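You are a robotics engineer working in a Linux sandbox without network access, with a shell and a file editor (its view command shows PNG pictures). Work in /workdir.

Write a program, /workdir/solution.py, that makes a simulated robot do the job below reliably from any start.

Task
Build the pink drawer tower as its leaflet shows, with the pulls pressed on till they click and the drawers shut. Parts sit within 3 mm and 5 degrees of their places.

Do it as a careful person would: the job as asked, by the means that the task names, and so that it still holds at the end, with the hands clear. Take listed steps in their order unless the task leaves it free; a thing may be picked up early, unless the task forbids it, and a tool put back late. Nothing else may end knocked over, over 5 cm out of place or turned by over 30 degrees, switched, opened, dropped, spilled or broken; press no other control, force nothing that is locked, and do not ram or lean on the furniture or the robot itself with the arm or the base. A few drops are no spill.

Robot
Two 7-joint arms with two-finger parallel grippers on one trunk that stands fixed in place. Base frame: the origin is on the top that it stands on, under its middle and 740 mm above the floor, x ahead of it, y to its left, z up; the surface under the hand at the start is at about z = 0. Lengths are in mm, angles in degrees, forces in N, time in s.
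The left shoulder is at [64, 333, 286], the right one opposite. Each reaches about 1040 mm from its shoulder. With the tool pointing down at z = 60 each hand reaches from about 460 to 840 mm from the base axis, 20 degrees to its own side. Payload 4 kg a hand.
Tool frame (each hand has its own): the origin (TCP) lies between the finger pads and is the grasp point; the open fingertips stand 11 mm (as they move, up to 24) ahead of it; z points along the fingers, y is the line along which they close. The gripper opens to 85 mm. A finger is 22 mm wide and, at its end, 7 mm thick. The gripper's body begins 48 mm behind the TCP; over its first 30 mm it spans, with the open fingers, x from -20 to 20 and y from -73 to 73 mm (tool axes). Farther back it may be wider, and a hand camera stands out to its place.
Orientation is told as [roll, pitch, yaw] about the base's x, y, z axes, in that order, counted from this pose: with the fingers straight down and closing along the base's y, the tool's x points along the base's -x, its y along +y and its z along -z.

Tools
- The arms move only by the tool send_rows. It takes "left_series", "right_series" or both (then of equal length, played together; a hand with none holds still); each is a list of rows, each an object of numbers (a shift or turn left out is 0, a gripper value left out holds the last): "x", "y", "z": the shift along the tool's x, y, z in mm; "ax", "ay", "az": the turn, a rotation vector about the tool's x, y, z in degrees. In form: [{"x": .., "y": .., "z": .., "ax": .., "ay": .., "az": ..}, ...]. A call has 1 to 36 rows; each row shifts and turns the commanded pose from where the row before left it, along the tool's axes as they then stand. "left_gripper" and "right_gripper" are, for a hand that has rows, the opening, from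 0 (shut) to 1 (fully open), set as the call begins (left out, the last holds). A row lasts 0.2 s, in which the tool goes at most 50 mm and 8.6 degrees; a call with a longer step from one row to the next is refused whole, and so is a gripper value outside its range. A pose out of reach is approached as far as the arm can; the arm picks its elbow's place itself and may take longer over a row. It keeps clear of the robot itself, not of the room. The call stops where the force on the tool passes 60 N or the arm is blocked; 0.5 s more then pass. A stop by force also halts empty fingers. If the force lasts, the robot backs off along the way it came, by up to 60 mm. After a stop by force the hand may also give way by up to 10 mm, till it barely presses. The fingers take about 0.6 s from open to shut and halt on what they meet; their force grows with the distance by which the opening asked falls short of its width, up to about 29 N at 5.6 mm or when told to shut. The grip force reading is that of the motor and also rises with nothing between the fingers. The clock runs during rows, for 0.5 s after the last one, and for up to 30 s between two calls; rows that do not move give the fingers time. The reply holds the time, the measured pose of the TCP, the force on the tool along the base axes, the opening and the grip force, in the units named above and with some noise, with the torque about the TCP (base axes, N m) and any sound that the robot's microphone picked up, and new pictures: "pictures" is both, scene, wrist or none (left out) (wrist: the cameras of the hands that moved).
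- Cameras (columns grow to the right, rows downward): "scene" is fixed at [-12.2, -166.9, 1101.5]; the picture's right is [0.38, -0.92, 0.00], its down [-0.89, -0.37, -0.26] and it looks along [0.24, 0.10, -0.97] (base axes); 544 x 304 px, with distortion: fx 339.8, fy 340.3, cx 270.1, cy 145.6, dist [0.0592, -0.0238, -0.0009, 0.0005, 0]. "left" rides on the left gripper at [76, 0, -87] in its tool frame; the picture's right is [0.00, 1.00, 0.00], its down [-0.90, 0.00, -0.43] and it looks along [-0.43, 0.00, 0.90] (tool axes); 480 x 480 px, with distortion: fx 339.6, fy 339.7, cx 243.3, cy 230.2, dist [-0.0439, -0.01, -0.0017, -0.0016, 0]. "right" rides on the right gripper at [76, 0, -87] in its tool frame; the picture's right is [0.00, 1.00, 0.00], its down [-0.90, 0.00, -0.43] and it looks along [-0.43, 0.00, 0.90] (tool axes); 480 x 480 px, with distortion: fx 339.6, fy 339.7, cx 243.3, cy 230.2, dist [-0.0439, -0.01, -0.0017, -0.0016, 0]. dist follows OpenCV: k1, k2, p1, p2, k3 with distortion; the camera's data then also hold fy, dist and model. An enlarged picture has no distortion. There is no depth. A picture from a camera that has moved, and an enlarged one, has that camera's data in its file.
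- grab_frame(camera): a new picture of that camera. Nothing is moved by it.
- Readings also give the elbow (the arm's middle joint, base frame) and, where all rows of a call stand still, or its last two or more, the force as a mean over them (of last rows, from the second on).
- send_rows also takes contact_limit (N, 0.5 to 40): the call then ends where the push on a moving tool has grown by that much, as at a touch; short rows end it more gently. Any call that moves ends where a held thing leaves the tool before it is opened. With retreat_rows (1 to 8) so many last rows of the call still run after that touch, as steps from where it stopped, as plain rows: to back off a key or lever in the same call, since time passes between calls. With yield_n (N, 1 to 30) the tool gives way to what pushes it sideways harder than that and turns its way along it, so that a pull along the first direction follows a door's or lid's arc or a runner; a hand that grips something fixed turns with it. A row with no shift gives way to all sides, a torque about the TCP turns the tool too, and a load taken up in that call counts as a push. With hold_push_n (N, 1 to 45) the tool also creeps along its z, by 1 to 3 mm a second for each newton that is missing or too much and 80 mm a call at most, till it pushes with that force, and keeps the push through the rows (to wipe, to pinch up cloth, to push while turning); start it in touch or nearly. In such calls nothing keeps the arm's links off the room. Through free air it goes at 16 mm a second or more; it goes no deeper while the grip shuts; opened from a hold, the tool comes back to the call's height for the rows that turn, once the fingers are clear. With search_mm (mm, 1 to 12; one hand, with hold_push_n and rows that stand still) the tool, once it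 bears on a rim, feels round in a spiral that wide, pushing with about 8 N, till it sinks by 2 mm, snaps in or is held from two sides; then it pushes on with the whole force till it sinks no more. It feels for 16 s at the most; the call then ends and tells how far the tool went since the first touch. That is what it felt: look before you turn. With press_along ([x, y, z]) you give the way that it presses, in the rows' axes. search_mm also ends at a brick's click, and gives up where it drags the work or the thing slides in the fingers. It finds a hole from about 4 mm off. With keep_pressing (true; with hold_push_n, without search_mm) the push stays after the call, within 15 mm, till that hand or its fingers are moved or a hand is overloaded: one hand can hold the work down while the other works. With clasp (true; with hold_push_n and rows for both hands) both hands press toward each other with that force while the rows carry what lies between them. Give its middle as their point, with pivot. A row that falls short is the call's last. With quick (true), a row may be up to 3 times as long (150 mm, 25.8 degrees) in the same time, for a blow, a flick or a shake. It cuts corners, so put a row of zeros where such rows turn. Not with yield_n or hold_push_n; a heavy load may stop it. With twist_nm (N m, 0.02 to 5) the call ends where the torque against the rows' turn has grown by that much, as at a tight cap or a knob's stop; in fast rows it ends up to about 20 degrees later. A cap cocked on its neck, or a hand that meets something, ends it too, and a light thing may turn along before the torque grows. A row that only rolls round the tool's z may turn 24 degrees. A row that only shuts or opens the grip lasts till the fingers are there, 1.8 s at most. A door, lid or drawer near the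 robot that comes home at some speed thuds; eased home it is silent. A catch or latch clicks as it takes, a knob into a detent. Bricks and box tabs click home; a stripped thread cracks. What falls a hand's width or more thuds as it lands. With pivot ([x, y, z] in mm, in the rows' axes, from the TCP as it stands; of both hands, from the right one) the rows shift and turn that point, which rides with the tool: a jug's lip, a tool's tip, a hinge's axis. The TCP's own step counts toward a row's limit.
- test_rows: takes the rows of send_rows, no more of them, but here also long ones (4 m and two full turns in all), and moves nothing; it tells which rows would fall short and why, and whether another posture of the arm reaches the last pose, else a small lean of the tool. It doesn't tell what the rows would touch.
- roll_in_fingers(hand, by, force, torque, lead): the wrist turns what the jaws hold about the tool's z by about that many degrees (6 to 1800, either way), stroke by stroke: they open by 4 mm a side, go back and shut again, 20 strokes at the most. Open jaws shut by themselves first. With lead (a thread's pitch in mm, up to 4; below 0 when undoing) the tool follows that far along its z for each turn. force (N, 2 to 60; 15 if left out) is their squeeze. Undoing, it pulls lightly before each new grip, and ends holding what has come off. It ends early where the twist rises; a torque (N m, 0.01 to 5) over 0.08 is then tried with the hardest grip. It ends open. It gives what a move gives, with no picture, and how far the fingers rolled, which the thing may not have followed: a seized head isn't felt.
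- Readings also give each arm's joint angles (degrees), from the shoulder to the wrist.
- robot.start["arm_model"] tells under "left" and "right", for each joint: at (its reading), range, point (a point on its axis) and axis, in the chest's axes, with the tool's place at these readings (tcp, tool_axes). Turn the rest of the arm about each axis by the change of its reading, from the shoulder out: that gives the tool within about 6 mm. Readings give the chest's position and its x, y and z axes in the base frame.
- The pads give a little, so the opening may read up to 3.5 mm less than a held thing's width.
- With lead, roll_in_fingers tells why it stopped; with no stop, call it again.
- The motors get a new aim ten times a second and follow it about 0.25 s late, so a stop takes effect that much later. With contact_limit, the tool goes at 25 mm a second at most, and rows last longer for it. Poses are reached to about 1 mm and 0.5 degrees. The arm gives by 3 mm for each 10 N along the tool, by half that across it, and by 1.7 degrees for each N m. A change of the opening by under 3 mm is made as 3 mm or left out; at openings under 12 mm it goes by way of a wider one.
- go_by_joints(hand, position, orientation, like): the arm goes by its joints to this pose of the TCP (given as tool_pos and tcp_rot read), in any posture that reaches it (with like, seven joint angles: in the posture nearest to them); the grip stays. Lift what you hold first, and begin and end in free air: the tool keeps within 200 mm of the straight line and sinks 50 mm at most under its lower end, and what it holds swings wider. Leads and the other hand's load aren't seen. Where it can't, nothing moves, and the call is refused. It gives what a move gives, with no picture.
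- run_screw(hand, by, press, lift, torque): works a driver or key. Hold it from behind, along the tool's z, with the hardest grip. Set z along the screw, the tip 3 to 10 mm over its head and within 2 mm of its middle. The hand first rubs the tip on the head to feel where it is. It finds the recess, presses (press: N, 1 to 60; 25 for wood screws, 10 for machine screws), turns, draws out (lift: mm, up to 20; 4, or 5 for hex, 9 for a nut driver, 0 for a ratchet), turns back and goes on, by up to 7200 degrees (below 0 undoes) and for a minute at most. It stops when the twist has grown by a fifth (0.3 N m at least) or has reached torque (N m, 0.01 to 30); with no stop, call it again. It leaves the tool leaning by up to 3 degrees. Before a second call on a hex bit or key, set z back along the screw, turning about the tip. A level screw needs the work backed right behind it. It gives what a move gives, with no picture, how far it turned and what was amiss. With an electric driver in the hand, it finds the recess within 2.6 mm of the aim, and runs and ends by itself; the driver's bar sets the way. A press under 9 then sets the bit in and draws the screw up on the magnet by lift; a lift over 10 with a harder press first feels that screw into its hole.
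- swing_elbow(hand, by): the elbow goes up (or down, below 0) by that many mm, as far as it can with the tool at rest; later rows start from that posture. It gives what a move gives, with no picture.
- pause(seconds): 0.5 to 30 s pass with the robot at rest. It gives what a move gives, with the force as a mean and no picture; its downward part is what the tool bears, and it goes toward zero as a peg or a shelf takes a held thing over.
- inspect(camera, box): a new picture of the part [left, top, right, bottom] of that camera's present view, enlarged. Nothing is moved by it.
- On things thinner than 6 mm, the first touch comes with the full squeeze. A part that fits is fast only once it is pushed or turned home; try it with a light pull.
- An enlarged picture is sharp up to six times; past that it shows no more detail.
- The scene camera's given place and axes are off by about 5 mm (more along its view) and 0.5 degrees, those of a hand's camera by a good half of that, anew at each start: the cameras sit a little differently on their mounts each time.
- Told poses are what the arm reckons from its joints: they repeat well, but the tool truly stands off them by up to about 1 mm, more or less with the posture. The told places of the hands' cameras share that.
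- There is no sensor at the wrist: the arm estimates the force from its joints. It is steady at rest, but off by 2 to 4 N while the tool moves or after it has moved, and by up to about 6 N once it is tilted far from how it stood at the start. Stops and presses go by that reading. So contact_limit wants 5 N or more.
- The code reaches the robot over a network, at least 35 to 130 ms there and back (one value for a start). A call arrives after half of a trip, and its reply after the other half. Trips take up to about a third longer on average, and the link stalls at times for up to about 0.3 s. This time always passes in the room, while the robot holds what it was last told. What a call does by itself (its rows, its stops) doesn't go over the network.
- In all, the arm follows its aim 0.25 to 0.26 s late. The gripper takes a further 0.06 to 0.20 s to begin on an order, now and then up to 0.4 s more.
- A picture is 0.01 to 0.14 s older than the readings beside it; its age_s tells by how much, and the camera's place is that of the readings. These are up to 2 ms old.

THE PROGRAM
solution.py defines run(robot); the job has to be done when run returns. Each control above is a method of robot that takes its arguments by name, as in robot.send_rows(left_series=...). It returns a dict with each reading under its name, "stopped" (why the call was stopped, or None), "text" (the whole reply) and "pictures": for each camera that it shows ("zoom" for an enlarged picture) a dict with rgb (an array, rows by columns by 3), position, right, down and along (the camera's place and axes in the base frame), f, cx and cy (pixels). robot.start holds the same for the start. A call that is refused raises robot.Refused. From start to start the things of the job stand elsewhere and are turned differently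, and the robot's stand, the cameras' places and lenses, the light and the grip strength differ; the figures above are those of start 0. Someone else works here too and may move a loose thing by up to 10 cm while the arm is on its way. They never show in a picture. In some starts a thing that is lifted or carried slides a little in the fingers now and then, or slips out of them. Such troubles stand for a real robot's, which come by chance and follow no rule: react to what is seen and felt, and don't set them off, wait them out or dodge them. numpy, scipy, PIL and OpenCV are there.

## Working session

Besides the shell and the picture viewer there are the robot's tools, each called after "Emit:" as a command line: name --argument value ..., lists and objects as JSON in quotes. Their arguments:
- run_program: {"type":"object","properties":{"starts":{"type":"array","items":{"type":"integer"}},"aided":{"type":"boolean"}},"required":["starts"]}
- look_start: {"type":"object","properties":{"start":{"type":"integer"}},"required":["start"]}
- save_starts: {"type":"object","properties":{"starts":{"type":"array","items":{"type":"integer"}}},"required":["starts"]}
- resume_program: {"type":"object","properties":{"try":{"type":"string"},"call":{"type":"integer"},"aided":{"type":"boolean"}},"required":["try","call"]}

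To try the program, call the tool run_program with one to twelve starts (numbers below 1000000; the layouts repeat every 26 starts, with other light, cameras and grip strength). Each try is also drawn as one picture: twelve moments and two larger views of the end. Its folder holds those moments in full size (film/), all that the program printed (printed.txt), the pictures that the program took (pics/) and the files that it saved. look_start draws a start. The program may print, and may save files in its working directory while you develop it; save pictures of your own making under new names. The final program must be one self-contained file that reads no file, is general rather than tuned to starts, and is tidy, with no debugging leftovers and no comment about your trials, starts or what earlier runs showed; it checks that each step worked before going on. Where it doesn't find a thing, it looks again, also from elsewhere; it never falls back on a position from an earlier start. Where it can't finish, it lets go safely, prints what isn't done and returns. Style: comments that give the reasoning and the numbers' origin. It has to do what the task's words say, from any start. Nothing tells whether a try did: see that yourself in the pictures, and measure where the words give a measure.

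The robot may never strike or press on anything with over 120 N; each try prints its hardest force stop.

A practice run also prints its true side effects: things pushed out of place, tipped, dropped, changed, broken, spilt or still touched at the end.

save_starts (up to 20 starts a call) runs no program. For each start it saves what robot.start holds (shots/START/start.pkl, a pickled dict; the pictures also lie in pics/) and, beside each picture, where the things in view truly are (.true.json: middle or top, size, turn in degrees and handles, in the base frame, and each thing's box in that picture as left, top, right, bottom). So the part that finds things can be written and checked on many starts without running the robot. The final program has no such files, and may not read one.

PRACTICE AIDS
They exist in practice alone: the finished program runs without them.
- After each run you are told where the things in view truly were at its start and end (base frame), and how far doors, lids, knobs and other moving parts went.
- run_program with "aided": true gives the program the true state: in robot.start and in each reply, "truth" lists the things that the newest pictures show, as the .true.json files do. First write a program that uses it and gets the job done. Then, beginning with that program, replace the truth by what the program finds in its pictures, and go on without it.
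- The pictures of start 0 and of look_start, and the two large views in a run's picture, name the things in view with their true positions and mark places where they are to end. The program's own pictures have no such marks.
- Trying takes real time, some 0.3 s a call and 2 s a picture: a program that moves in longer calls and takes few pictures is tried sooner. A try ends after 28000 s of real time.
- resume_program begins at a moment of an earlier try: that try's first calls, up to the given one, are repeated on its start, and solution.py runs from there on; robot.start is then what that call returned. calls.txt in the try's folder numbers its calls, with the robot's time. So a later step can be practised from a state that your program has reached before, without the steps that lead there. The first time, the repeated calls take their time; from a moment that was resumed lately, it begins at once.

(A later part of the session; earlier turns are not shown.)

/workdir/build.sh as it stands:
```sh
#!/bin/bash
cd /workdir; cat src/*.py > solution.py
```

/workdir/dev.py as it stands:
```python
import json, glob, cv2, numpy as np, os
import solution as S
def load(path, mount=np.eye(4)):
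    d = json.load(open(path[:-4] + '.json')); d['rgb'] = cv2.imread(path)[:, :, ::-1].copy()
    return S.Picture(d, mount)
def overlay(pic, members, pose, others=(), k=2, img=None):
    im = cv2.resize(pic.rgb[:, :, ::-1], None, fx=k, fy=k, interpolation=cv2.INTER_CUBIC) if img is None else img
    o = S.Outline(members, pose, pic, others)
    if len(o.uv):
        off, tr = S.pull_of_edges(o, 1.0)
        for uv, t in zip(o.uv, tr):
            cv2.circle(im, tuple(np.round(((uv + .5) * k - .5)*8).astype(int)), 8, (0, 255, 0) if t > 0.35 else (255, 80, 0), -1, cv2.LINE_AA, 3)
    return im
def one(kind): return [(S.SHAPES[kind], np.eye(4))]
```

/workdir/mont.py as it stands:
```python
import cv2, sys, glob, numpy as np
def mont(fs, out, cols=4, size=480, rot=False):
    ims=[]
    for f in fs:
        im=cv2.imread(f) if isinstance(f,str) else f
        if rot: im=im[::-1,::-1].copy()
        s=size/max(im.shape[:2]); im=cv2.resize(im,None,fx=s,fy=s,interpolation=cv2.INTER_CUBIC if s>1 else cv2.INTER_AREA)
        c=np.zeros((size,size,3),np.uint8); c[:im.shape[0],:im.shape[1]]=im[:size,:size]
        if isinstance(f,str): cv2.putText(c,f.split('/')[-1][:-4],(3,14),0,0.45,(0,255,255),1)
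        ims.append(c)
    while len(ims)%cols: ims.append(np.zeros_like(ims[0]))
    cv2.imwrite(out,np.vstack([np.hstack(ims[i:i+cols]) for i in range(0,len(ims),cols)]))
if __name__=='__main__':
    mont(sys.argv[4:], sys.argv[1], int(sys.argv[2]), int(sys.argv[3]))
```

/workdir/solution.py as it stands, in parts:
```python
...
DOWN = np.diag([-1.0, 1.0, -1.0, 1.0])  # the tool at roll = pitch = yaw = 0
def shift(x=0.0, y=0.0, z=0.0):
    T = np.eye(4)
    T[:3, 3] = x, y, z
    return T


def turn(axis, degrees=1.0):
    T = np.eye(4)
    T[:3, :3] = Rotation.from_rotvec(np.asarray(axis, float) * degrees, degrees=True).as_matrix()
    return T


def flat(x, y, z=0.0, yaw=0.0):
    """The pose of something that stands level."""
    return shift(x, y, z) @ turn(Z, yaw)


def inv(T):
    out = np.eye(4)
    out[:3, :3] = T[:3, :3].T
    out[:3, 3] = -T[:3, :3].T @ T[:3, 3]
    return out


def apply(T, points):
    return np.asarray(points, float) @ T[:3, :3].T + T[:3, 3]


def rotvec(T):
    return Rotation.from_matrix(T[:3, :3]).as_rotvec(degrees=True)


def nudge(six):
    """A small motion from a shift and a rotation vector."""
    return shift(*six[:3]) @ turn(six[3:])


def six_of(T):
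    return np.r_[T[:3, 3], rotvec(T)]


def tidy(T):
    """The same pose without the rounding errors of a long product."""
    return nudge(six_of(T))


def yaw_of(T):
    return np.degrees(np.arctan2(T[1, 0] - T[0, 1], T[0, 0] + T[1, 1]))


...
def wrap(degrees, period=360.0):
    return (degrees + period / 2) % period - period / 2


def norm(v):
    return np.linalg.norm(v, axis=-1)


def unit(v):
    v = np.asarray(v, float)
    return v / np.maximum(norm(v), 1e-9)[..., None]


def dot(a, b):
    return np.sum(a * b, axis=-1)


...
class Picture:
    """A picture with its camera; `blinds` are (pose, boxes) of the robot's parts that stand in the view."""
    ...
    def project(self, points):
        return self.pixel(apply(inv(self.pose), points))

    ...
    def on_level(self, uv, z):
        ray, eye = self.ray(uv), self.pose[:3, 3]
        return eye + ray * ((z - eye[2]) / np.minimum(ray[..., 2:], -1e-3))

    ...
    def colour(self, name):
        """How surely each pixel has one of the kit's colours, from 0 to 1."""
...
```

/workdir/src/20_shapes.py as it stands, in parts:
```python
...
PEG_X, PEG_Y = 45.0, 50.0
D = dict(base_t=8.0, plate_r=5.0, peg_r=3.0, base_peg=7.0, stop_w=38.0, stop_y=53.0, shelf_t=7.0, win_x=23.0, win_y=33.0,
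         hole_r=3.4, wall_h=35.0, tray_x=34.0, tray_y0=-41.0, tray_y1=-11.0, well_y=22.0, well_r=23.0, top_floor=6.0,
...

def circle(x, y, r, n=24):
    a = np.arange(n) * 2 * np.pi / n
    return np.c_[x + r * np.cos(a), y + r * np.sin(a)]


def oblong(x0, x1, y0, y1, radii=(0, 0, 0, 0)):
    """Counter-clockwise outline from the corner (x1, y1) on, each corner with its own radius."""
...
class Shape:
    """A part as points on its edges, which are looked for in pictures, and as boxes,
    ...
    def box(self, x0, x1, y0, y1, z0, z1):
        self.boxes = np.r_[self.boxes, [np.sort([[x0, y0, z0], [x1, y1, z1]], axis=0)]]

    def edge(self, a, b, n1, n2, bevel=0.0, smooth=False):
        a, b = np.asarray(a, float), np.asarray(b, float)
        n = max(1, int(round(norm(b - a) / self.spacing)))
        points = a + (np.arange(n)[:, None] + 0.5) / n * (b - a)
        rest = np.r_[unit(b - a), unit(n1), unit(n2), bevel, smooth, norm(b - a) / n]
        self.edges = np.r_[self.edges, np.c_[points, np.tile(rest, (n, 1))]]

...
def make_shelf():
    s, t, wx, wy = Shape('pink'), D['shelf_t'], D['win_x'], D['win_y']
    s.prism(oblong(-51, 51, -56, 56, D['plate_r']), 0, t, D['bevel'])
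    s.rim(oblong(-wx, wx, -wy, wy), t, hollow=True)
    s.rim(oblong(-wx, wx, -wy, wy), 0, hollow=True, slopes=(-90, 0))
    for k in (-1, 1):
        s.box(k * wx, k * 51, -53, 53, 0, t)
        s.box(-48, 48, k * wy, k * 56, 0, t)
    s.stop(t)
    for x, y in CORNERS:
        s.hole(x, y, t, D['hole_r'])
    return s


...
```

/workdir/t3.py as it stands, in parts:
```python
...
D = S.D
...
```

View /workdir/tmp/a.png

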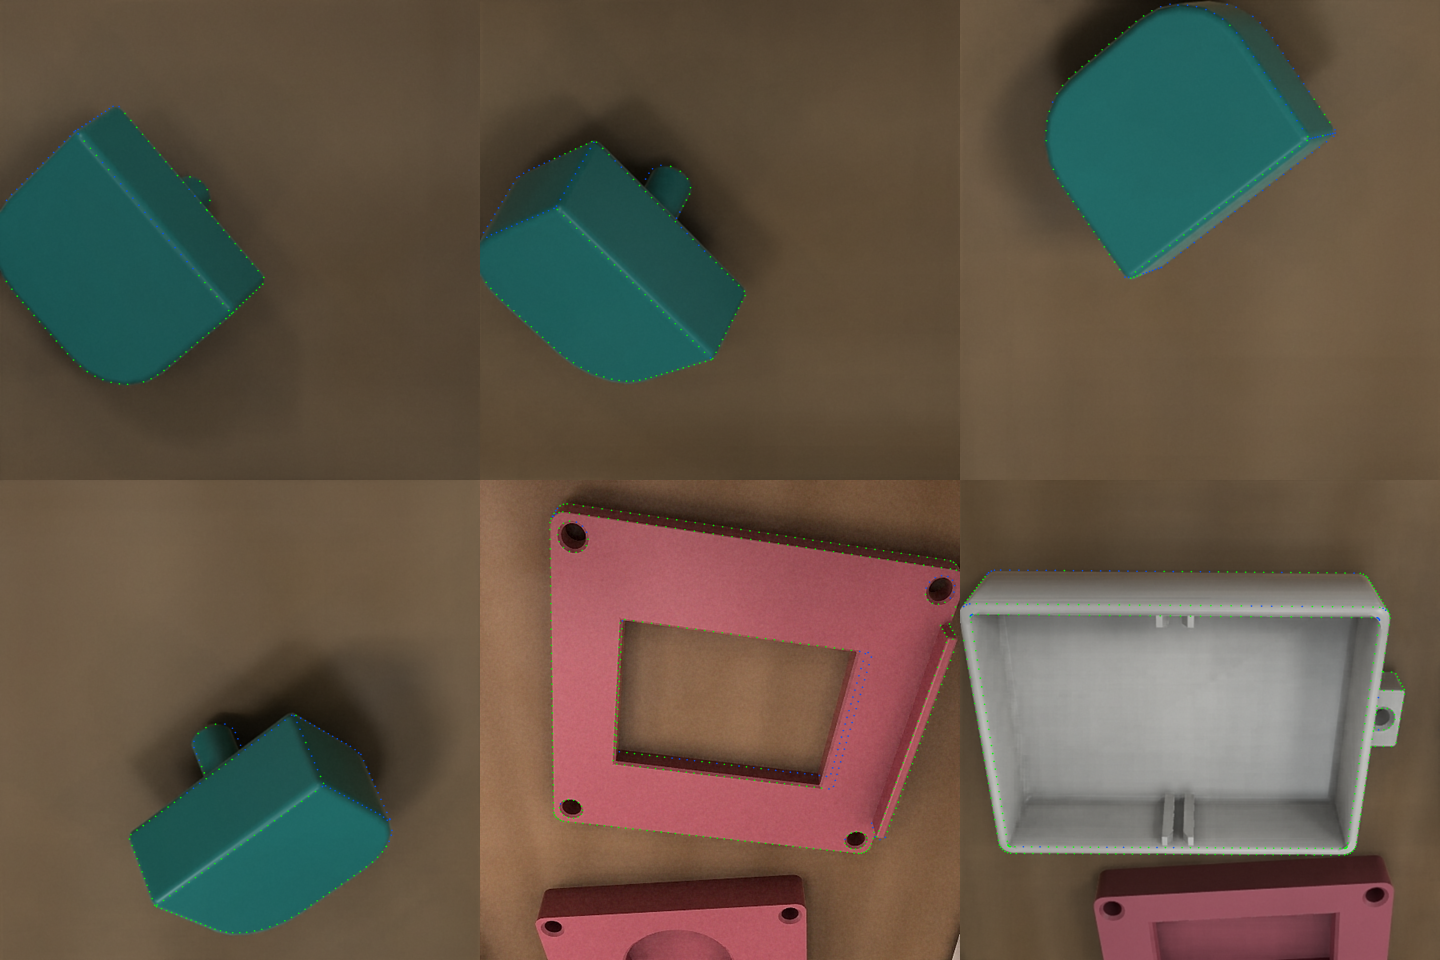

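```bash
cd /workdir
python3 - << 'EOF'
s = open('src/20_shapes.py').read()
i = s.index("D = dict("); j = s.index("def circle")
s = s[:i] + '''D = dict(base_t=8.0, plate_r=4.0, peg_r=3.0, base_peg=7.5, stop_w=35.8, stop_y=53.0, shelf_t=7.0, win_x=24.5, win_y0=-36.5, win_y1=32.5,
         hole_r=3.3, wall_h=35.0, tray_x=32.7, tray_y0=-44.0, tray_y1=-12.0, well_y=22.0, well_r=22.1, top_floor=5.0,
         dr_x=38.0, dr_y=54.0, dr_r=3.6, dr_t=2.8, lug_x=9.0, lug_y=-65.3, lug_z0=0.0, lug_z1=14.0, lug_hole=-60.0, lug_r=2.6,
         bevel=0.5, dr_bevel=0.85, wall_bevel=0.5,
         pull_x=13.0, pull_back=5.5, pull_front=-15.5, pull_h=10.5, pull_r=8.1, stem_r=2.5, stem=8.5, pull_bevel=0.75,
         cup_r=20.0, cup_h=45.0, cup_t=2.5)


''' + s[j:]
s = s.replace("s, t, wx, wy = Shape('pink'), D['shelf_t'], D['win_x'], D['win_y']", "s, t, wx, y0, y1 = Shape('pink'), D['shelf_t'], D['win_x'], D['win_y0'], D['win_y1']")
s = s.replace("oblong(-wx, wx, -wy, wy)", "oblong(-wx, wx, y0, y1)")
s = s.replace("        s.box(-48, 48, k * wy, k * 56, 0, t)\n", "    s.box(-48, 48, -56, y0, 0, t)\n    s.box(-48, 48, y1, 56, 0, t)\n")
open('src/20_shapes.py','w').write(s)
EOF
cat > src/40_robot.py << 'EOF'

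# ------------------------------------------------------------------ the robot's own shape


def tip_ahead(opening):
    """How far the fingertips stand ahead of the TCP (found by touching the table)."""
    return float(np.interp(opening, [0, 12, 25, 38, 51, 68, 85], [24.2, 24.5, 24.0, 23.0, 20.8, 16.9, 11.0]))


def finger_boxes(opening):
    """Pads, finger backs and their linkage in the tool frame."""
    tip, half = tip_ahead(opening), opening / 2
    knuckle, crank = half + 32, 63 + 0.14 * opening
    boxes = []
    for k in (-1, 1):
        boxes += [[[-11, k * half, tip - 38], [11, k * (half + 7.5), tip]],
                  [[-8, k * (half + 7.5), tip - 38], [8, k * (half + 14), tip - 6]]]
        for z0, z1, wide in ((37, 50, 16), (50, 65, 20), (65, 80, 20), (80, 110, 20)):
            outer = np.interp(z1, [45, 90], [knuckle, crank])
            inner = np.interp(z1, [42, 85], [half, min(half, 6)])
            boxes.append([[-wide, k * inner, tip - z1], [wide, k * outer, tip - z0]])
    boxes.append([[-20, -40, -78], [20, 40, -48]])
    return np.sort(np.array(boxes, float), axis=1)


# The gripper's round body, the hand camera on its bracket, and the wrist.
WRIST_BOXES = np.array([[[-38, -27, -150], [38, 27, -78]], [[-27, -38, -150], [27, 38, -78]],
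                        [[38, -25, -135], [105, 25, -72]], [[-46, -46, -250], [46, 46, -150]],
                        [[46, -45, -200], [85, 45, -135]]], float)


def skin(boxes, spacing):
    """Points on the faces of boxes."""
    out = []
    for low, high in boxes:
        ticks = [np.linspace(a, b, int(np.ceil((b - a) / spacing)) + 1) for a, b in zip(low, high)]
        grid = np.stack(np.meshgrid(*ticks), -1).reshape(-1, 3)
        out.append(grid[((grid == low) | (grid == high)).any(1)])
    return np.vstack(out)


def box_distance(points, boxes):
    """From each point to the nearest of the boxes; below zero inside."""
    out = abs(points[:, None] - boxes.mean(1)) - (boxes[:, 1] - boxes[:, 0]) / 2
    return (norm(np.maximum(out, 0)) + np.minimum(out.max(-1), 0)).min(1)


class Chain:
    """One arm's joints, to know beforehand what it reaches and where its links go."""

    def __init__(self, model, chest):
        self.at, self.range = np.array(model['at']), np.array(model['range'])
        self.points, self.axes = apply(chest, model['point']), unit(np.array(model['axis']) @ chest[:3, :3].T)
        home = shift(*model['tcp'])
        home[:3, :3] = np.array(model['tool_axes']).T
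        self.home = tidy(chest @ home)
        self.shoulder = np.r_[self.points[0, :2], self.points[1, 2]]

    def forward(self, q):
        """For rows of joint angles: the joints' points and axes, and the tool's pose."""
        R, t = np.tile(np.eye(3), (len(q), 1, 1)), np.zeros((len(q), 3))
        points, axes = [], []
        for point, axis, angle in zip(self.points, self.axes, (q - self.at).T):
            points.append(R @ point + t)
            axes.append(R @ axis)
            R = R @ Rotation.from_rotvec(angle[:, None] * axis, degrees=True).as_matrix()
            t = points[-1] - R @ point
        tool = np.tile(np.eye(4), (len(q), 1, 1))
        tool[:, :3, :3], tool[:, :3, 3] = R @ self.home[:3, :3], R @ self.home[:3, 3] + t
        return np.stack(points, 1), np.stack(axes, 1), tool

    def solve(self, goals):
        """Joint angles with the elbow straight up (joint 3 at 0), and by how many degrees each stays clear of its ends."""
        goals = np.asarray(goals)
        wrist = goals[:, :3, 3] - 310 * goals[:, :3, 2] - self.shoulder
        q = np.tile([0.0, 30, 0, 90, 0, 60, 0], (len(goals), 1))
        q[:, 0] = np.degrees(np.arctan2(wrist[:, 1], wrist[:, 0])) * np.sign(self.axes[0, 2])
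        free = [0, 1, 3, 4, 5]
        for _ in range(24):
            points, axes, tool = self.forward(q)
            ahead = tool[:, None, :3, 2]
            miss = np.c_[goals[:, :3, 3] - tool[:, :3, 3], 300 * (goals[:, :3, 2] - tool[:, :3, 2])]
            J = np.concatenate([np.cross(axes, tool[:, None, :3, 3] - points), 300 * np.cross(axes, ahead)], -1)[:, free]
            step = np.degrees(np.linalg.solve(J @ J.transpose(0, 2, 1) + 50 * np.eye(5), J @ miss[..., None])[..., 0])
            q[:, free] += step * np.minimum(1, 20 / np.maximum(abs(step).max(1, keepdims=True), 1e-9))
            if abs(step).max() < 0.05:
                break
        roll = np.arctan2(dot(np.cross(tool[:, :3, 0], goals[:, :3, 0]), axes[:, 6]), dot(tool[:, :3, 0], goals[:, :3, 0]))
        q[:, 6] = np.degrees(roll)
        room = np.minimum(q - self.range[:, 0], self.range[:, 1] - q)
        room[:, 3] = np.minimum(room[:, 3], (q[:, 3] - 12) / 2)  # a stretched elbow has no reach to spare
        room[:, 5] = np.minimum(room[:, 5], q[:, 5] - 5)  # and a straight wrist can't turn every way
        return q, np.where(norm(miss) < 3, room.min(1), -norm(miss))

    def spine(self, q):
        """Points along the middle of the links, from the arm's foot to the wrist; the links are about 50 mm round them."""
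        points = self.forward(np.atleast_2d(q))[0]
        ends = [points[:, 0] * [1, 1, 0]] + [points[:, k] for k in (1, 3, 5, 6)]
        return np.concatenate([a[:, None] + (b - a)[:, None] * np.linspace(0, 1, 10)[:, None] for a, b in zip(ends, ends[1:])], 1)


# ------------------------------------------------------------------ moving


def between(a, b, mm, degrees):
    """Poses on the straight way from a to b (b included), with steps no longer than given."""
    rv = rotvec(inv(a) @ b)
    n = int(max(1, np.ceil(norm(b[:3, 3] - a[:3, 3]) / mm), np.ceil(norm(rv) / degrees)))
    return [shift(*(b[:3, 3] - a[:3, 3]) * k / n) @ a @ turn(rv * k / n) for k in range(1, n + 1)]


class Arm:
    """One arm: its readings, and the pose last commanded, on which rows build."""

    def __init__(self, rig, name):
        self.rig, self.name = rig, name
        start = rig.robot.start
        chest = shift(*start['chest position'])
        chest[:3, :3] = np.array(start['chest axes']).T
        self.chain = Chain(start['arm_model'][name], chest)
        self.aim, self.mount, self.held, self.grasp = self.pose, np.eye(4), None, None
        self.told_camera = inv(self.pose) @ Picture(start['pictures'][name]).told

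    def reading(self, key):
        return np.array(self.rig.reply[f'{self.name}_{key}'], float)

    @property
    def pose(self):
        T = shift(*self.reading('tool_pos'))
        T[:3, :3] = Rotation.from_euler('xyz', self.reading('tcp_rot'), degrees=True).as_matrix()
        return T @ DOWN

    @property
    def opening(self):
        return float(self.reading('gripper_width'))

    @property
    def joints(self):
        return self.reading('joint angles')

    @property
    def camera(self):
        """The camera's pose in the tool frame."""
        return self.told_camera @ self.mount

    def send(self, poses, opening=None, **options):
        """Plays the poses as rows. Returns why the arm stopped, or None."""
        if opening is not None:
            options[f'{self.name}_gripper'] = float(np.clip(opening / 85, 0, 1))
        for first in range(0, len(poses), 36):
            rows = []
            for pose in poses[first:first + 36]:
                step = np.round(six_of(inv(self.aim) @ pose), 3)
                rows.append(dict(zip(('x', 'y', 'z', 'ax', 'ay', 'az'), map(float, step))))
                self.aim = tidy(self.aim @ nudge(step))
            stopped = self.rig.call('send_rows', **{f'{self.name}_series': rows}, **options)
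            if stopped:
                self.aim = self.pose
                return stopped
        return None

    def line(self, goal, mm=30.0, degrees=7.0, **options):
        return self.send(between(self.aim, goal, mm, degrees), **options)

    def fingers(self, opening):
        """The fingers need 0.6 s and may start 0.6 s late; the call itself adds 0.5 s."""
        return self.send([self.aim] * 4, opening)

    def snap(self, box=None):
        """A picture of the whole view, or an enlarged one of a box in it."""
        robot = self.rig.robot
        if box is None:
            data = robot.grab_frame(camera=self.name)['pictures'][self.name]
        else:
            data = robot.inspect(camera=self.name, box=[int(v) for v in box])['pictures']['zoom']
        return Picture(data, self.mount, self.rig.blinds())


class Rig:
    """The robot with its last readings."""

    def __init__(self, robot):
        self.robot, self.reply = robot, robot.start
        self.arms = [Arm(self, 'left'), Arm(self, 'right')]

    def call(self, name, **arguments):
        self.reply = getattr(self.robot, name)(**arguments)
        return self.reply['stopped']

    def other(self, arm):
        return self.arms[arm is self.arms[0]]

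    def blinds(self):
        """What of the robot may stand in a hand camera's view: the fingers, the arms' feet and the camera post."""
        feet = [[[x - 55, y - 55, 0], [x + 55, y + 55, 350]] for x, y, _ in (arm.chain.shoulder for arm in self.arms)]
        return [(arm.pose, finger_boxes(arm.opening)) for arm in self.arms] + [(np.eye(4), np.array(feet + [POST], float))]


POST = [[-80, -60, 0], [70, 60, 160]]  # the clamp of the camera post between the arms

EOF
./build.sh; cp solution.py tmp/base.py; cat >> solution.py << 'EOF'

def tool_at(x, y, z, heading, pitch=0.0):
    return flat(x, y, z, heading) @ turn(Y, pitch) @ DOWN

def travel(arm, goal):
    """provisional: straight, yaw by joint 7"""
    a = arm.aim
    q = arm.chain.solve([a, goal])[0]
    d0 = wrap(yaw_of(goal @ DOWN) - yaw_of(a @ DOWN))
    for d in sorted([d0, d0 + 360, d0 - 360], key=abs):
        n = int(max(abs(d) / 7, norm(goal[:3, 3] - a[:3, 3]) / 40, 3)) + 1
        rv = rotvec(inv(a) @ turn(Z, -d) @ goal)
        path = []
        for s in np.arange(1, n + 1) / n:
            T = turn(Z, d * s) @ a @ turn(rv * s); T[:3, 3] = a[:3, 3] + s * (goal[:3, 3] - a[:3, 3]); path.append(T)
        q, room = arm.chain.solve(path)
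        if abs(np.diff(np.r_[arm.joints[6], q[:, 6]])).max() < 100: break
    st = arm.send(path)
    if st: print(st)
    arm.send([arm.aim])

def run(robot):
    rig = Rig(robot); L, R = rig.arms
    import pickle
    meta = []
    def shot(arm, box=None):
        p = arm.snap(box); meta.append((arm.name, p.told, p.blinds, box)); return p
    far = L.pose[1, 3] > 300
    for arm in (R, L):
        arm.line(shift(0, 0, 340 - arm.aim[2, 3]) @ arm.aim)
    travel(R, tool_at(400, -420, 450, 90))
    pics = []
    for arm, ys in ((L, [-60, 70, 200, 300] + ([430, 560] if far else [])), (R, [-60, -190, -320, -450])):
        k = 1 if arm is L else -1
        for y in ys:
            travel(arm, tool_at(330, y, 330, 90 * k, 8)); pics.append((arm, shot(arm)))
        for y in ys[::-1]:
            travel(arm, tool_at(500, y - k * 30, 330, -90 * k, 8)); pics.append((arm, shot(arm)))
            p = pics[-1][1]
        if arm is L:
            travel(arm, tool_at(400, 280, 450, -90))
    # enlarged pictures of the teal things
    spots = []
    for arm, p in pics:
        n, lab, st, cen = cv2.connectedComponentsWithStats((p.colour('teal') > 0.5).astype(np.uint8))
        for i in range(1, n):
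            if 150 < st[i, 4] < 4000: spots.append(p.on_level(cen[i], 10))
    spots = np.array(spots); good = []
    while len(spots) and len(good) < 4:
        cnt = (norm(spots[:, None] - spots) < 14).sum(1); b = spots[cnt.argmax()]
        if cnt.max() >= 2: good.append(spots[norm(spots - b) < 14].mean(0))
        spots = spots[norm(spots - b) > 30]
    for g in good:
        travel(R, tool_at(np.clip(g[0], 380, 540), min(g[1], 100) - 20, 300, 100, 8))
        p = Picture(robot.start['pictures']['right']); p.told = R.pose @ R.told_camera
        u = np.clip(p.project(g), 40, 440)
        shot(R, [u[0] - 40, u[1] - 40, u[0] + 40, u[1] + 40])
    pickle.dump((meta, good), open('meta.pkl', 'wb'))
EOF
python3 - << 'EOF'
import solution as S, pickle, numpy as np, time
np.set_printoptions(suppress=True, precision=1, linewidth=150)
class Rb: start = pickle.load(open('shots/21/start.pkl','rb'))
rig = S.Rig(Rb)
L,R = rig.arms
print(S.six_of(S.inv(L.chain.forward(L.joints[None])[2][0]) @ L.pose), S.six_of(L.told_camera), S.six_of(R.told_camera))
t=time.time()
print(*L.chain.solve([S.tool_at(400,250,300,0), S.tool_at(400,250,300,90), S.tool_at(150,-150,11,0), S.tool_at(169,186,40,0), S.tool_at(330,300,330,90,8), S.tool_at(400,280,450,-90)]), time.time()-t)
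print(*R.chain.solve([S.tool_at(330,-250,300,90), S.tool_at(400,-350,250,170), S.tool_at(330,-320,330,-90,8), S.tool_at(400,-420,450,90)]))
EOF
```

```text
[-0.2 -0.1 -0.4 -0.1 -0.   0. ] [ 75.3   0.  -85.8 -20.  -20.1  88.4] [ 76.3  -0.2 -86.  -20.  -20.   88.5]
[[ 13.    6.7   0.  100.7  -0.   72.6 167. ]
 [ 13.    6.7   0.  100.7  -0.   72.6  77. ]
 [ 79.2  46.4   0.   97.8  -0.   35.7 100.8]
 [ 52.4  26.    0.  154.7   0.   -0.7 127.5]
 [ -3.1  -5.    0.  107.6  -8.2  78.   94.8]
 [  8.1   4.7   0.   75.4  -0.  100.  -98.1]] [ 8.  44.3 30.7 -9.7 37.4 17. ] 0.003359556198120117
[[  16.2   -2.4    0.   110.3   -0.    72.1 -106.2]
 [  -3.6    8.2    0.   108.7   -0.    63.    -6.4]
 [  -7.3   -4.7    0.   107.3   -8.1   78.5   99. ]
 [ -15.1    5.8    0.    74.1   -0.   100.1  -75. ]] [34.7 36.3 37.7 16.9]
```

Emit:
run_program --starts '[21,18]'

```text
start 21: the program ran to its end; ended at 81 s after 66 calls; force stops 0; side effects: none; picture: runs/008_start21/film.png
truly, at the start (base frame, mm): tower base middle [296.0, -73.0, 9.0], turned 6.0 degrees; side wall middle [222.0, 79.0, 33.0], turned -114.0 degrees; side wall middle [238.0, 116.0, 33.0], turned -114.0 degrees; tower drawer middle [313.0, -194.0, 15.0], turned 87.0 degrees; drawer divider middle [411.0, -324.0, 17.0], turned -90.0 degrees; tower shelf middle [455.0, 58.0, 9.0], turned -98.0 degrees; side wall middle [254.0, 153.0, 33.0], turned -114.0 degrees; side wall middle [270.0, 189.0, 33.0], turned -114.0 degrees; tower drawer middle [289.0, -305.0, 15.0], turned -90.0 degrees; drawer divider middle [455.0, -324.0, 17.0], turned -90.0 degrees; tower shelf middle [496.0, 310.0, 9.0], turned 138.0 degrees; side wall middle [287.0, 226.0, 33.0], turned -114.0 degrees;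 side wall middle [303.0, 262.0, 33.0], turned -114.0 degrees; tower drawer middle [454.0, -195.0, 15.0], turned -90.0 degrees; drawer divider middle [499.0, -324.0, 17.0], turned -90.0 degrees; tower top middle [435.0, -77.0, 8.0], turned 4.0 degrees
truly, at the end (base frame, mm): tower base middle [296.0, -73.0, 9.0], turned 6.0 degrees; side wall middle [222.0, 79.0, 33.0], turned -114.0 degrees; side wall middle [238.0, 116.0, 33.0], turned -114.0 degrees; tower drawer middle [313.0, -194.0, 15.0], turned 87.0 degrees; drawer divider middle [411.0, -324.0, 17.0], turned -90.0 degrees; tower shelf middle [455.0, 58.0, 9.0], turned -98.0 degrees; side wall middle [254.0, 153.0, 33.0], turned -114.0 degrees; side wall middle [270.0, 189.0, 33.0], turned -114.0 degrees; tower drawer middle [289.0, -305.0, 15.0], turned -90.0 degrees; drawer divider middle [455.0, -324.0, 17.0], turned -90.0 degrees; tower shelf middle [496.0, 310.0, 9.0], turned 138.0 degrees; side wall middle [287.0, 226.0, 33.0], turned -114.0 degrees; side wall middle [303.0, 262.0, 33.0], turned -114.0 degrees; tower drawer middle [454.0, -195.0, 15.0], turned -90.0 degrees; drawer divider middle [499.0, -324.0, 17.0], turned -90.0 degrees; tower top middle [435.0, -77.0, 8.0], turned 4.0 degrees

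start 18: the program ran to its end; ended at 95 s after 80 calls; force stops 0; side effects: none; picture: runs/008_start18/film.png
truly, at the start (base frame, mm): tower base middle [319.0, 270.0, 9.0], turned -91.0 degrees; side wall middle [210.0, 371.0, 33.0], turned -101.0 degrees; side wall middle [217.0, 410.0, 33.0], turned -101.0 degrees; tower drawer middle [168.0, 132.0, 15.0], turned 53.0 degrees; drawer divider middle [415.0, 0.0, 17.0], turned -99.0 degrees; tower shelf middle [469.0, 357.0, 9.0], turned -96.0 degrees; side wall middle [225.0, 449.0, 33.0], turned -101.0 degrees; side wall middle [232.0, 489.0, 33.0], turned -101.0 degrees; tower drawer middle [165.0, -41.0, 15.0], turned -40.0 degrees; drawer divider middle [459.0, -6.0, 17.0], turned -99.0 degrees; tower shelf middle [434.0, 507.0, 9.0], turned 166.0 degrees; side wall middle [240.0, 528.0, 33.0], turned -101.0 degrees; side wall middle [247.0, 567.0, 33.0], turned -101.0 degrees; tower drawer middle [461.0, 121.0, 15.0], turned -88.0 degrees; drawer divider middle [502.0, -13.0, 17.0], turned -99.0 degrees; tower top middle [458.0, 232.0, 8.0], turned -89.0 degrees
truly, at the end (base frame, mm): tower base middle [319.0, 270.0, 9.0], turned -91.0 degrees; side wall middle [210.0, 371.0, 33.0], turned -101.0 degrees; side wall middle [217.0, 410.0, 33.0], turned -101.0 degrees; tower drawer middle [168.0, 132.0, 15.0], turned 53.0 degrees; drawer divider middle [415.0, 0.0, 17.0], turned -99.0 degrees; tower shelf middle [469.0, 357.0, 9.0], turned -96.0 degrees; side wall middle [225.0, 449.0, 33.0], turned -101.0 degrees; side wall middle [232.0, 489.0, 33.0], turned -101.0 degrees; tower drawer middle [165.0, -41.0, 15.0], turned -40.0 degrees; drawer divider middle [459.0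, -6.0, 17.0], turned -99.0 degrees; tower shelf middle [434.0, 507.0, 9.0], turned 166.0 degrees; side wall middle [240.0, 528.0, 33.0], turned -101.0 degrees; side wall middle [247.0, 567.0, 33.0], turned -101.0 degrees; tower drawer middle [461.0, 121.0, 15.0], turned -88.0 degrees; drawer divider middle [502.0, -13.0, 17.0], turned -99.0 degrees; tower top middle [458.0, 232.0, 8.0], turned -89.0 degrees
```

```bash
cd /workdir; ls -d runs/* | tail -2; R=$(ls -d runs/*start21 | tail -1); python3 mont.py tmp/a.png 6 300 $(ls $R/pics/*.png | tail -n +4)
```

```text
runs/008_start18
runs/008_start21
```

View /workdir/tmp/a.png

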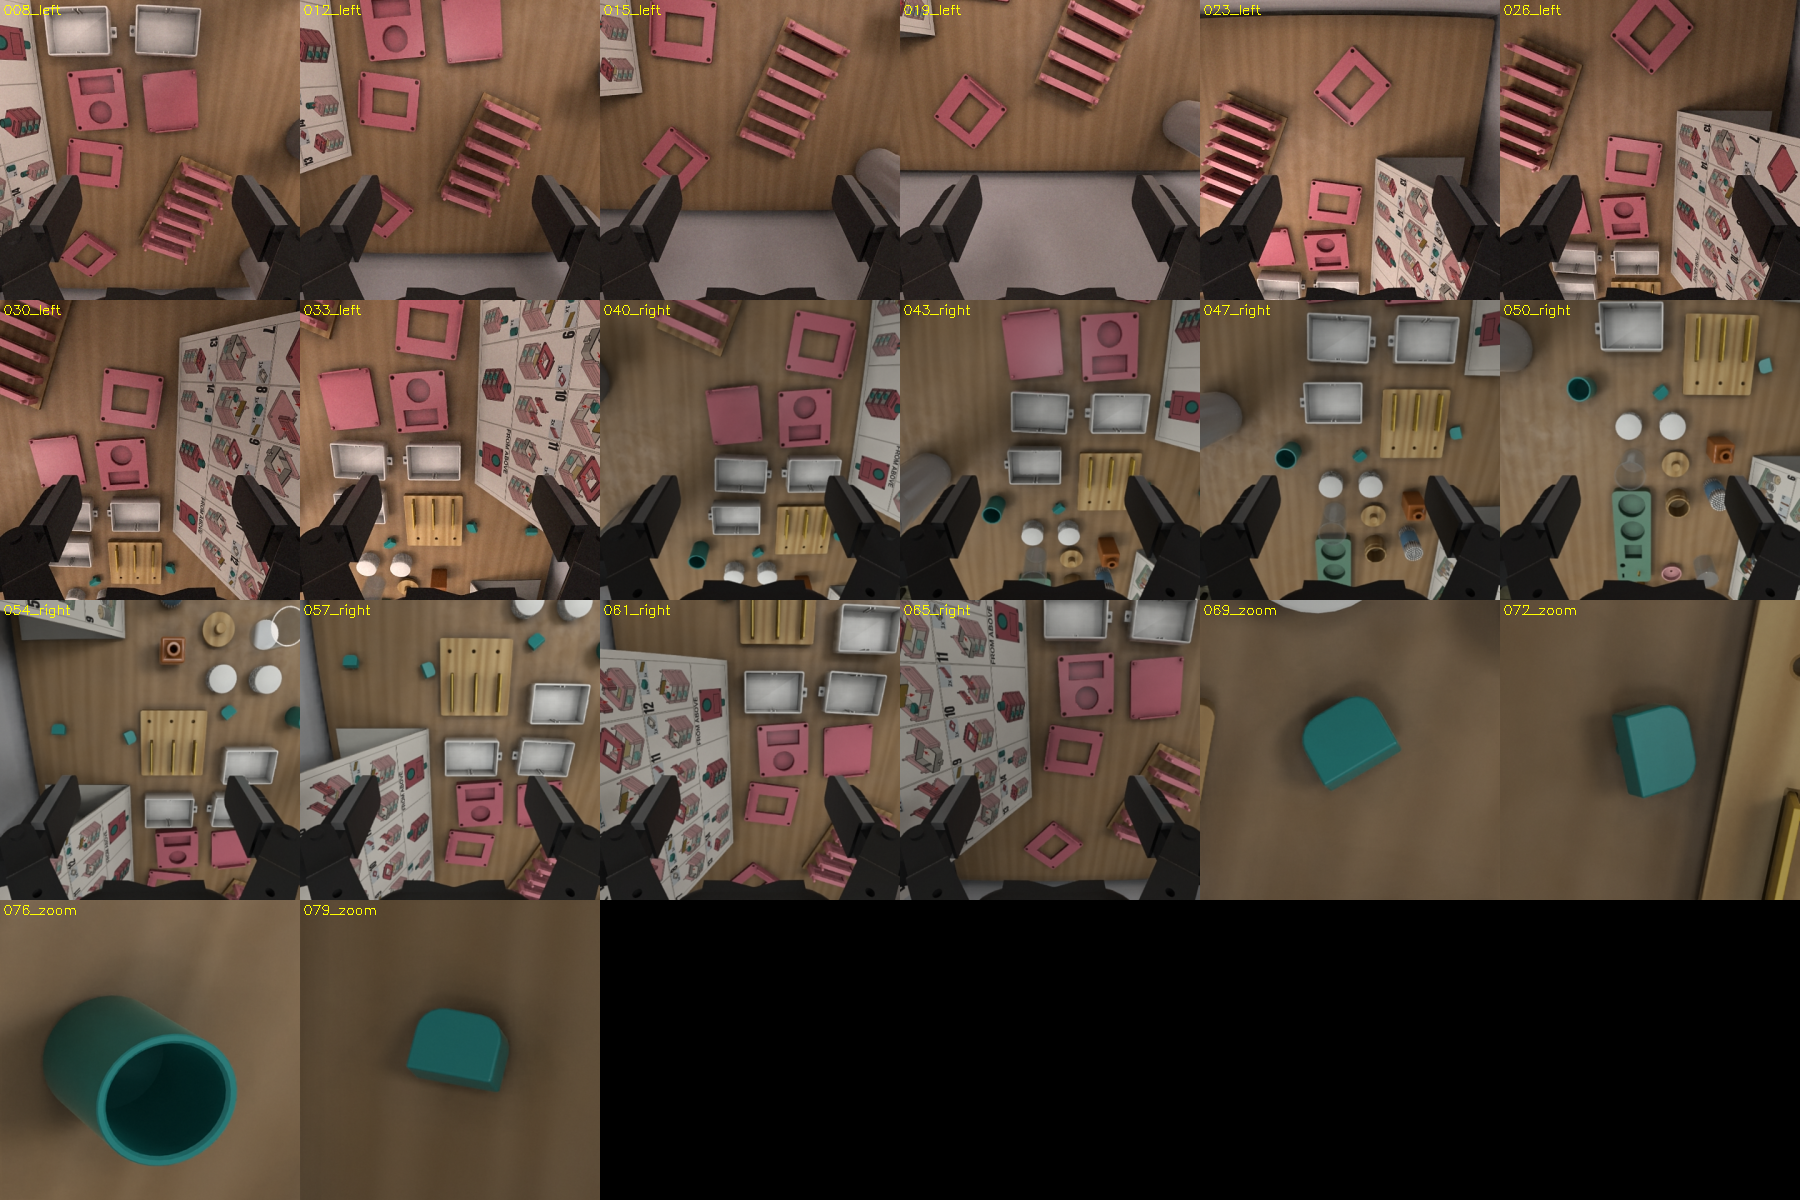

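```bash
cd /workdir; cp solution.py tmp/survey_prog.py
```

```text
(no output)
```

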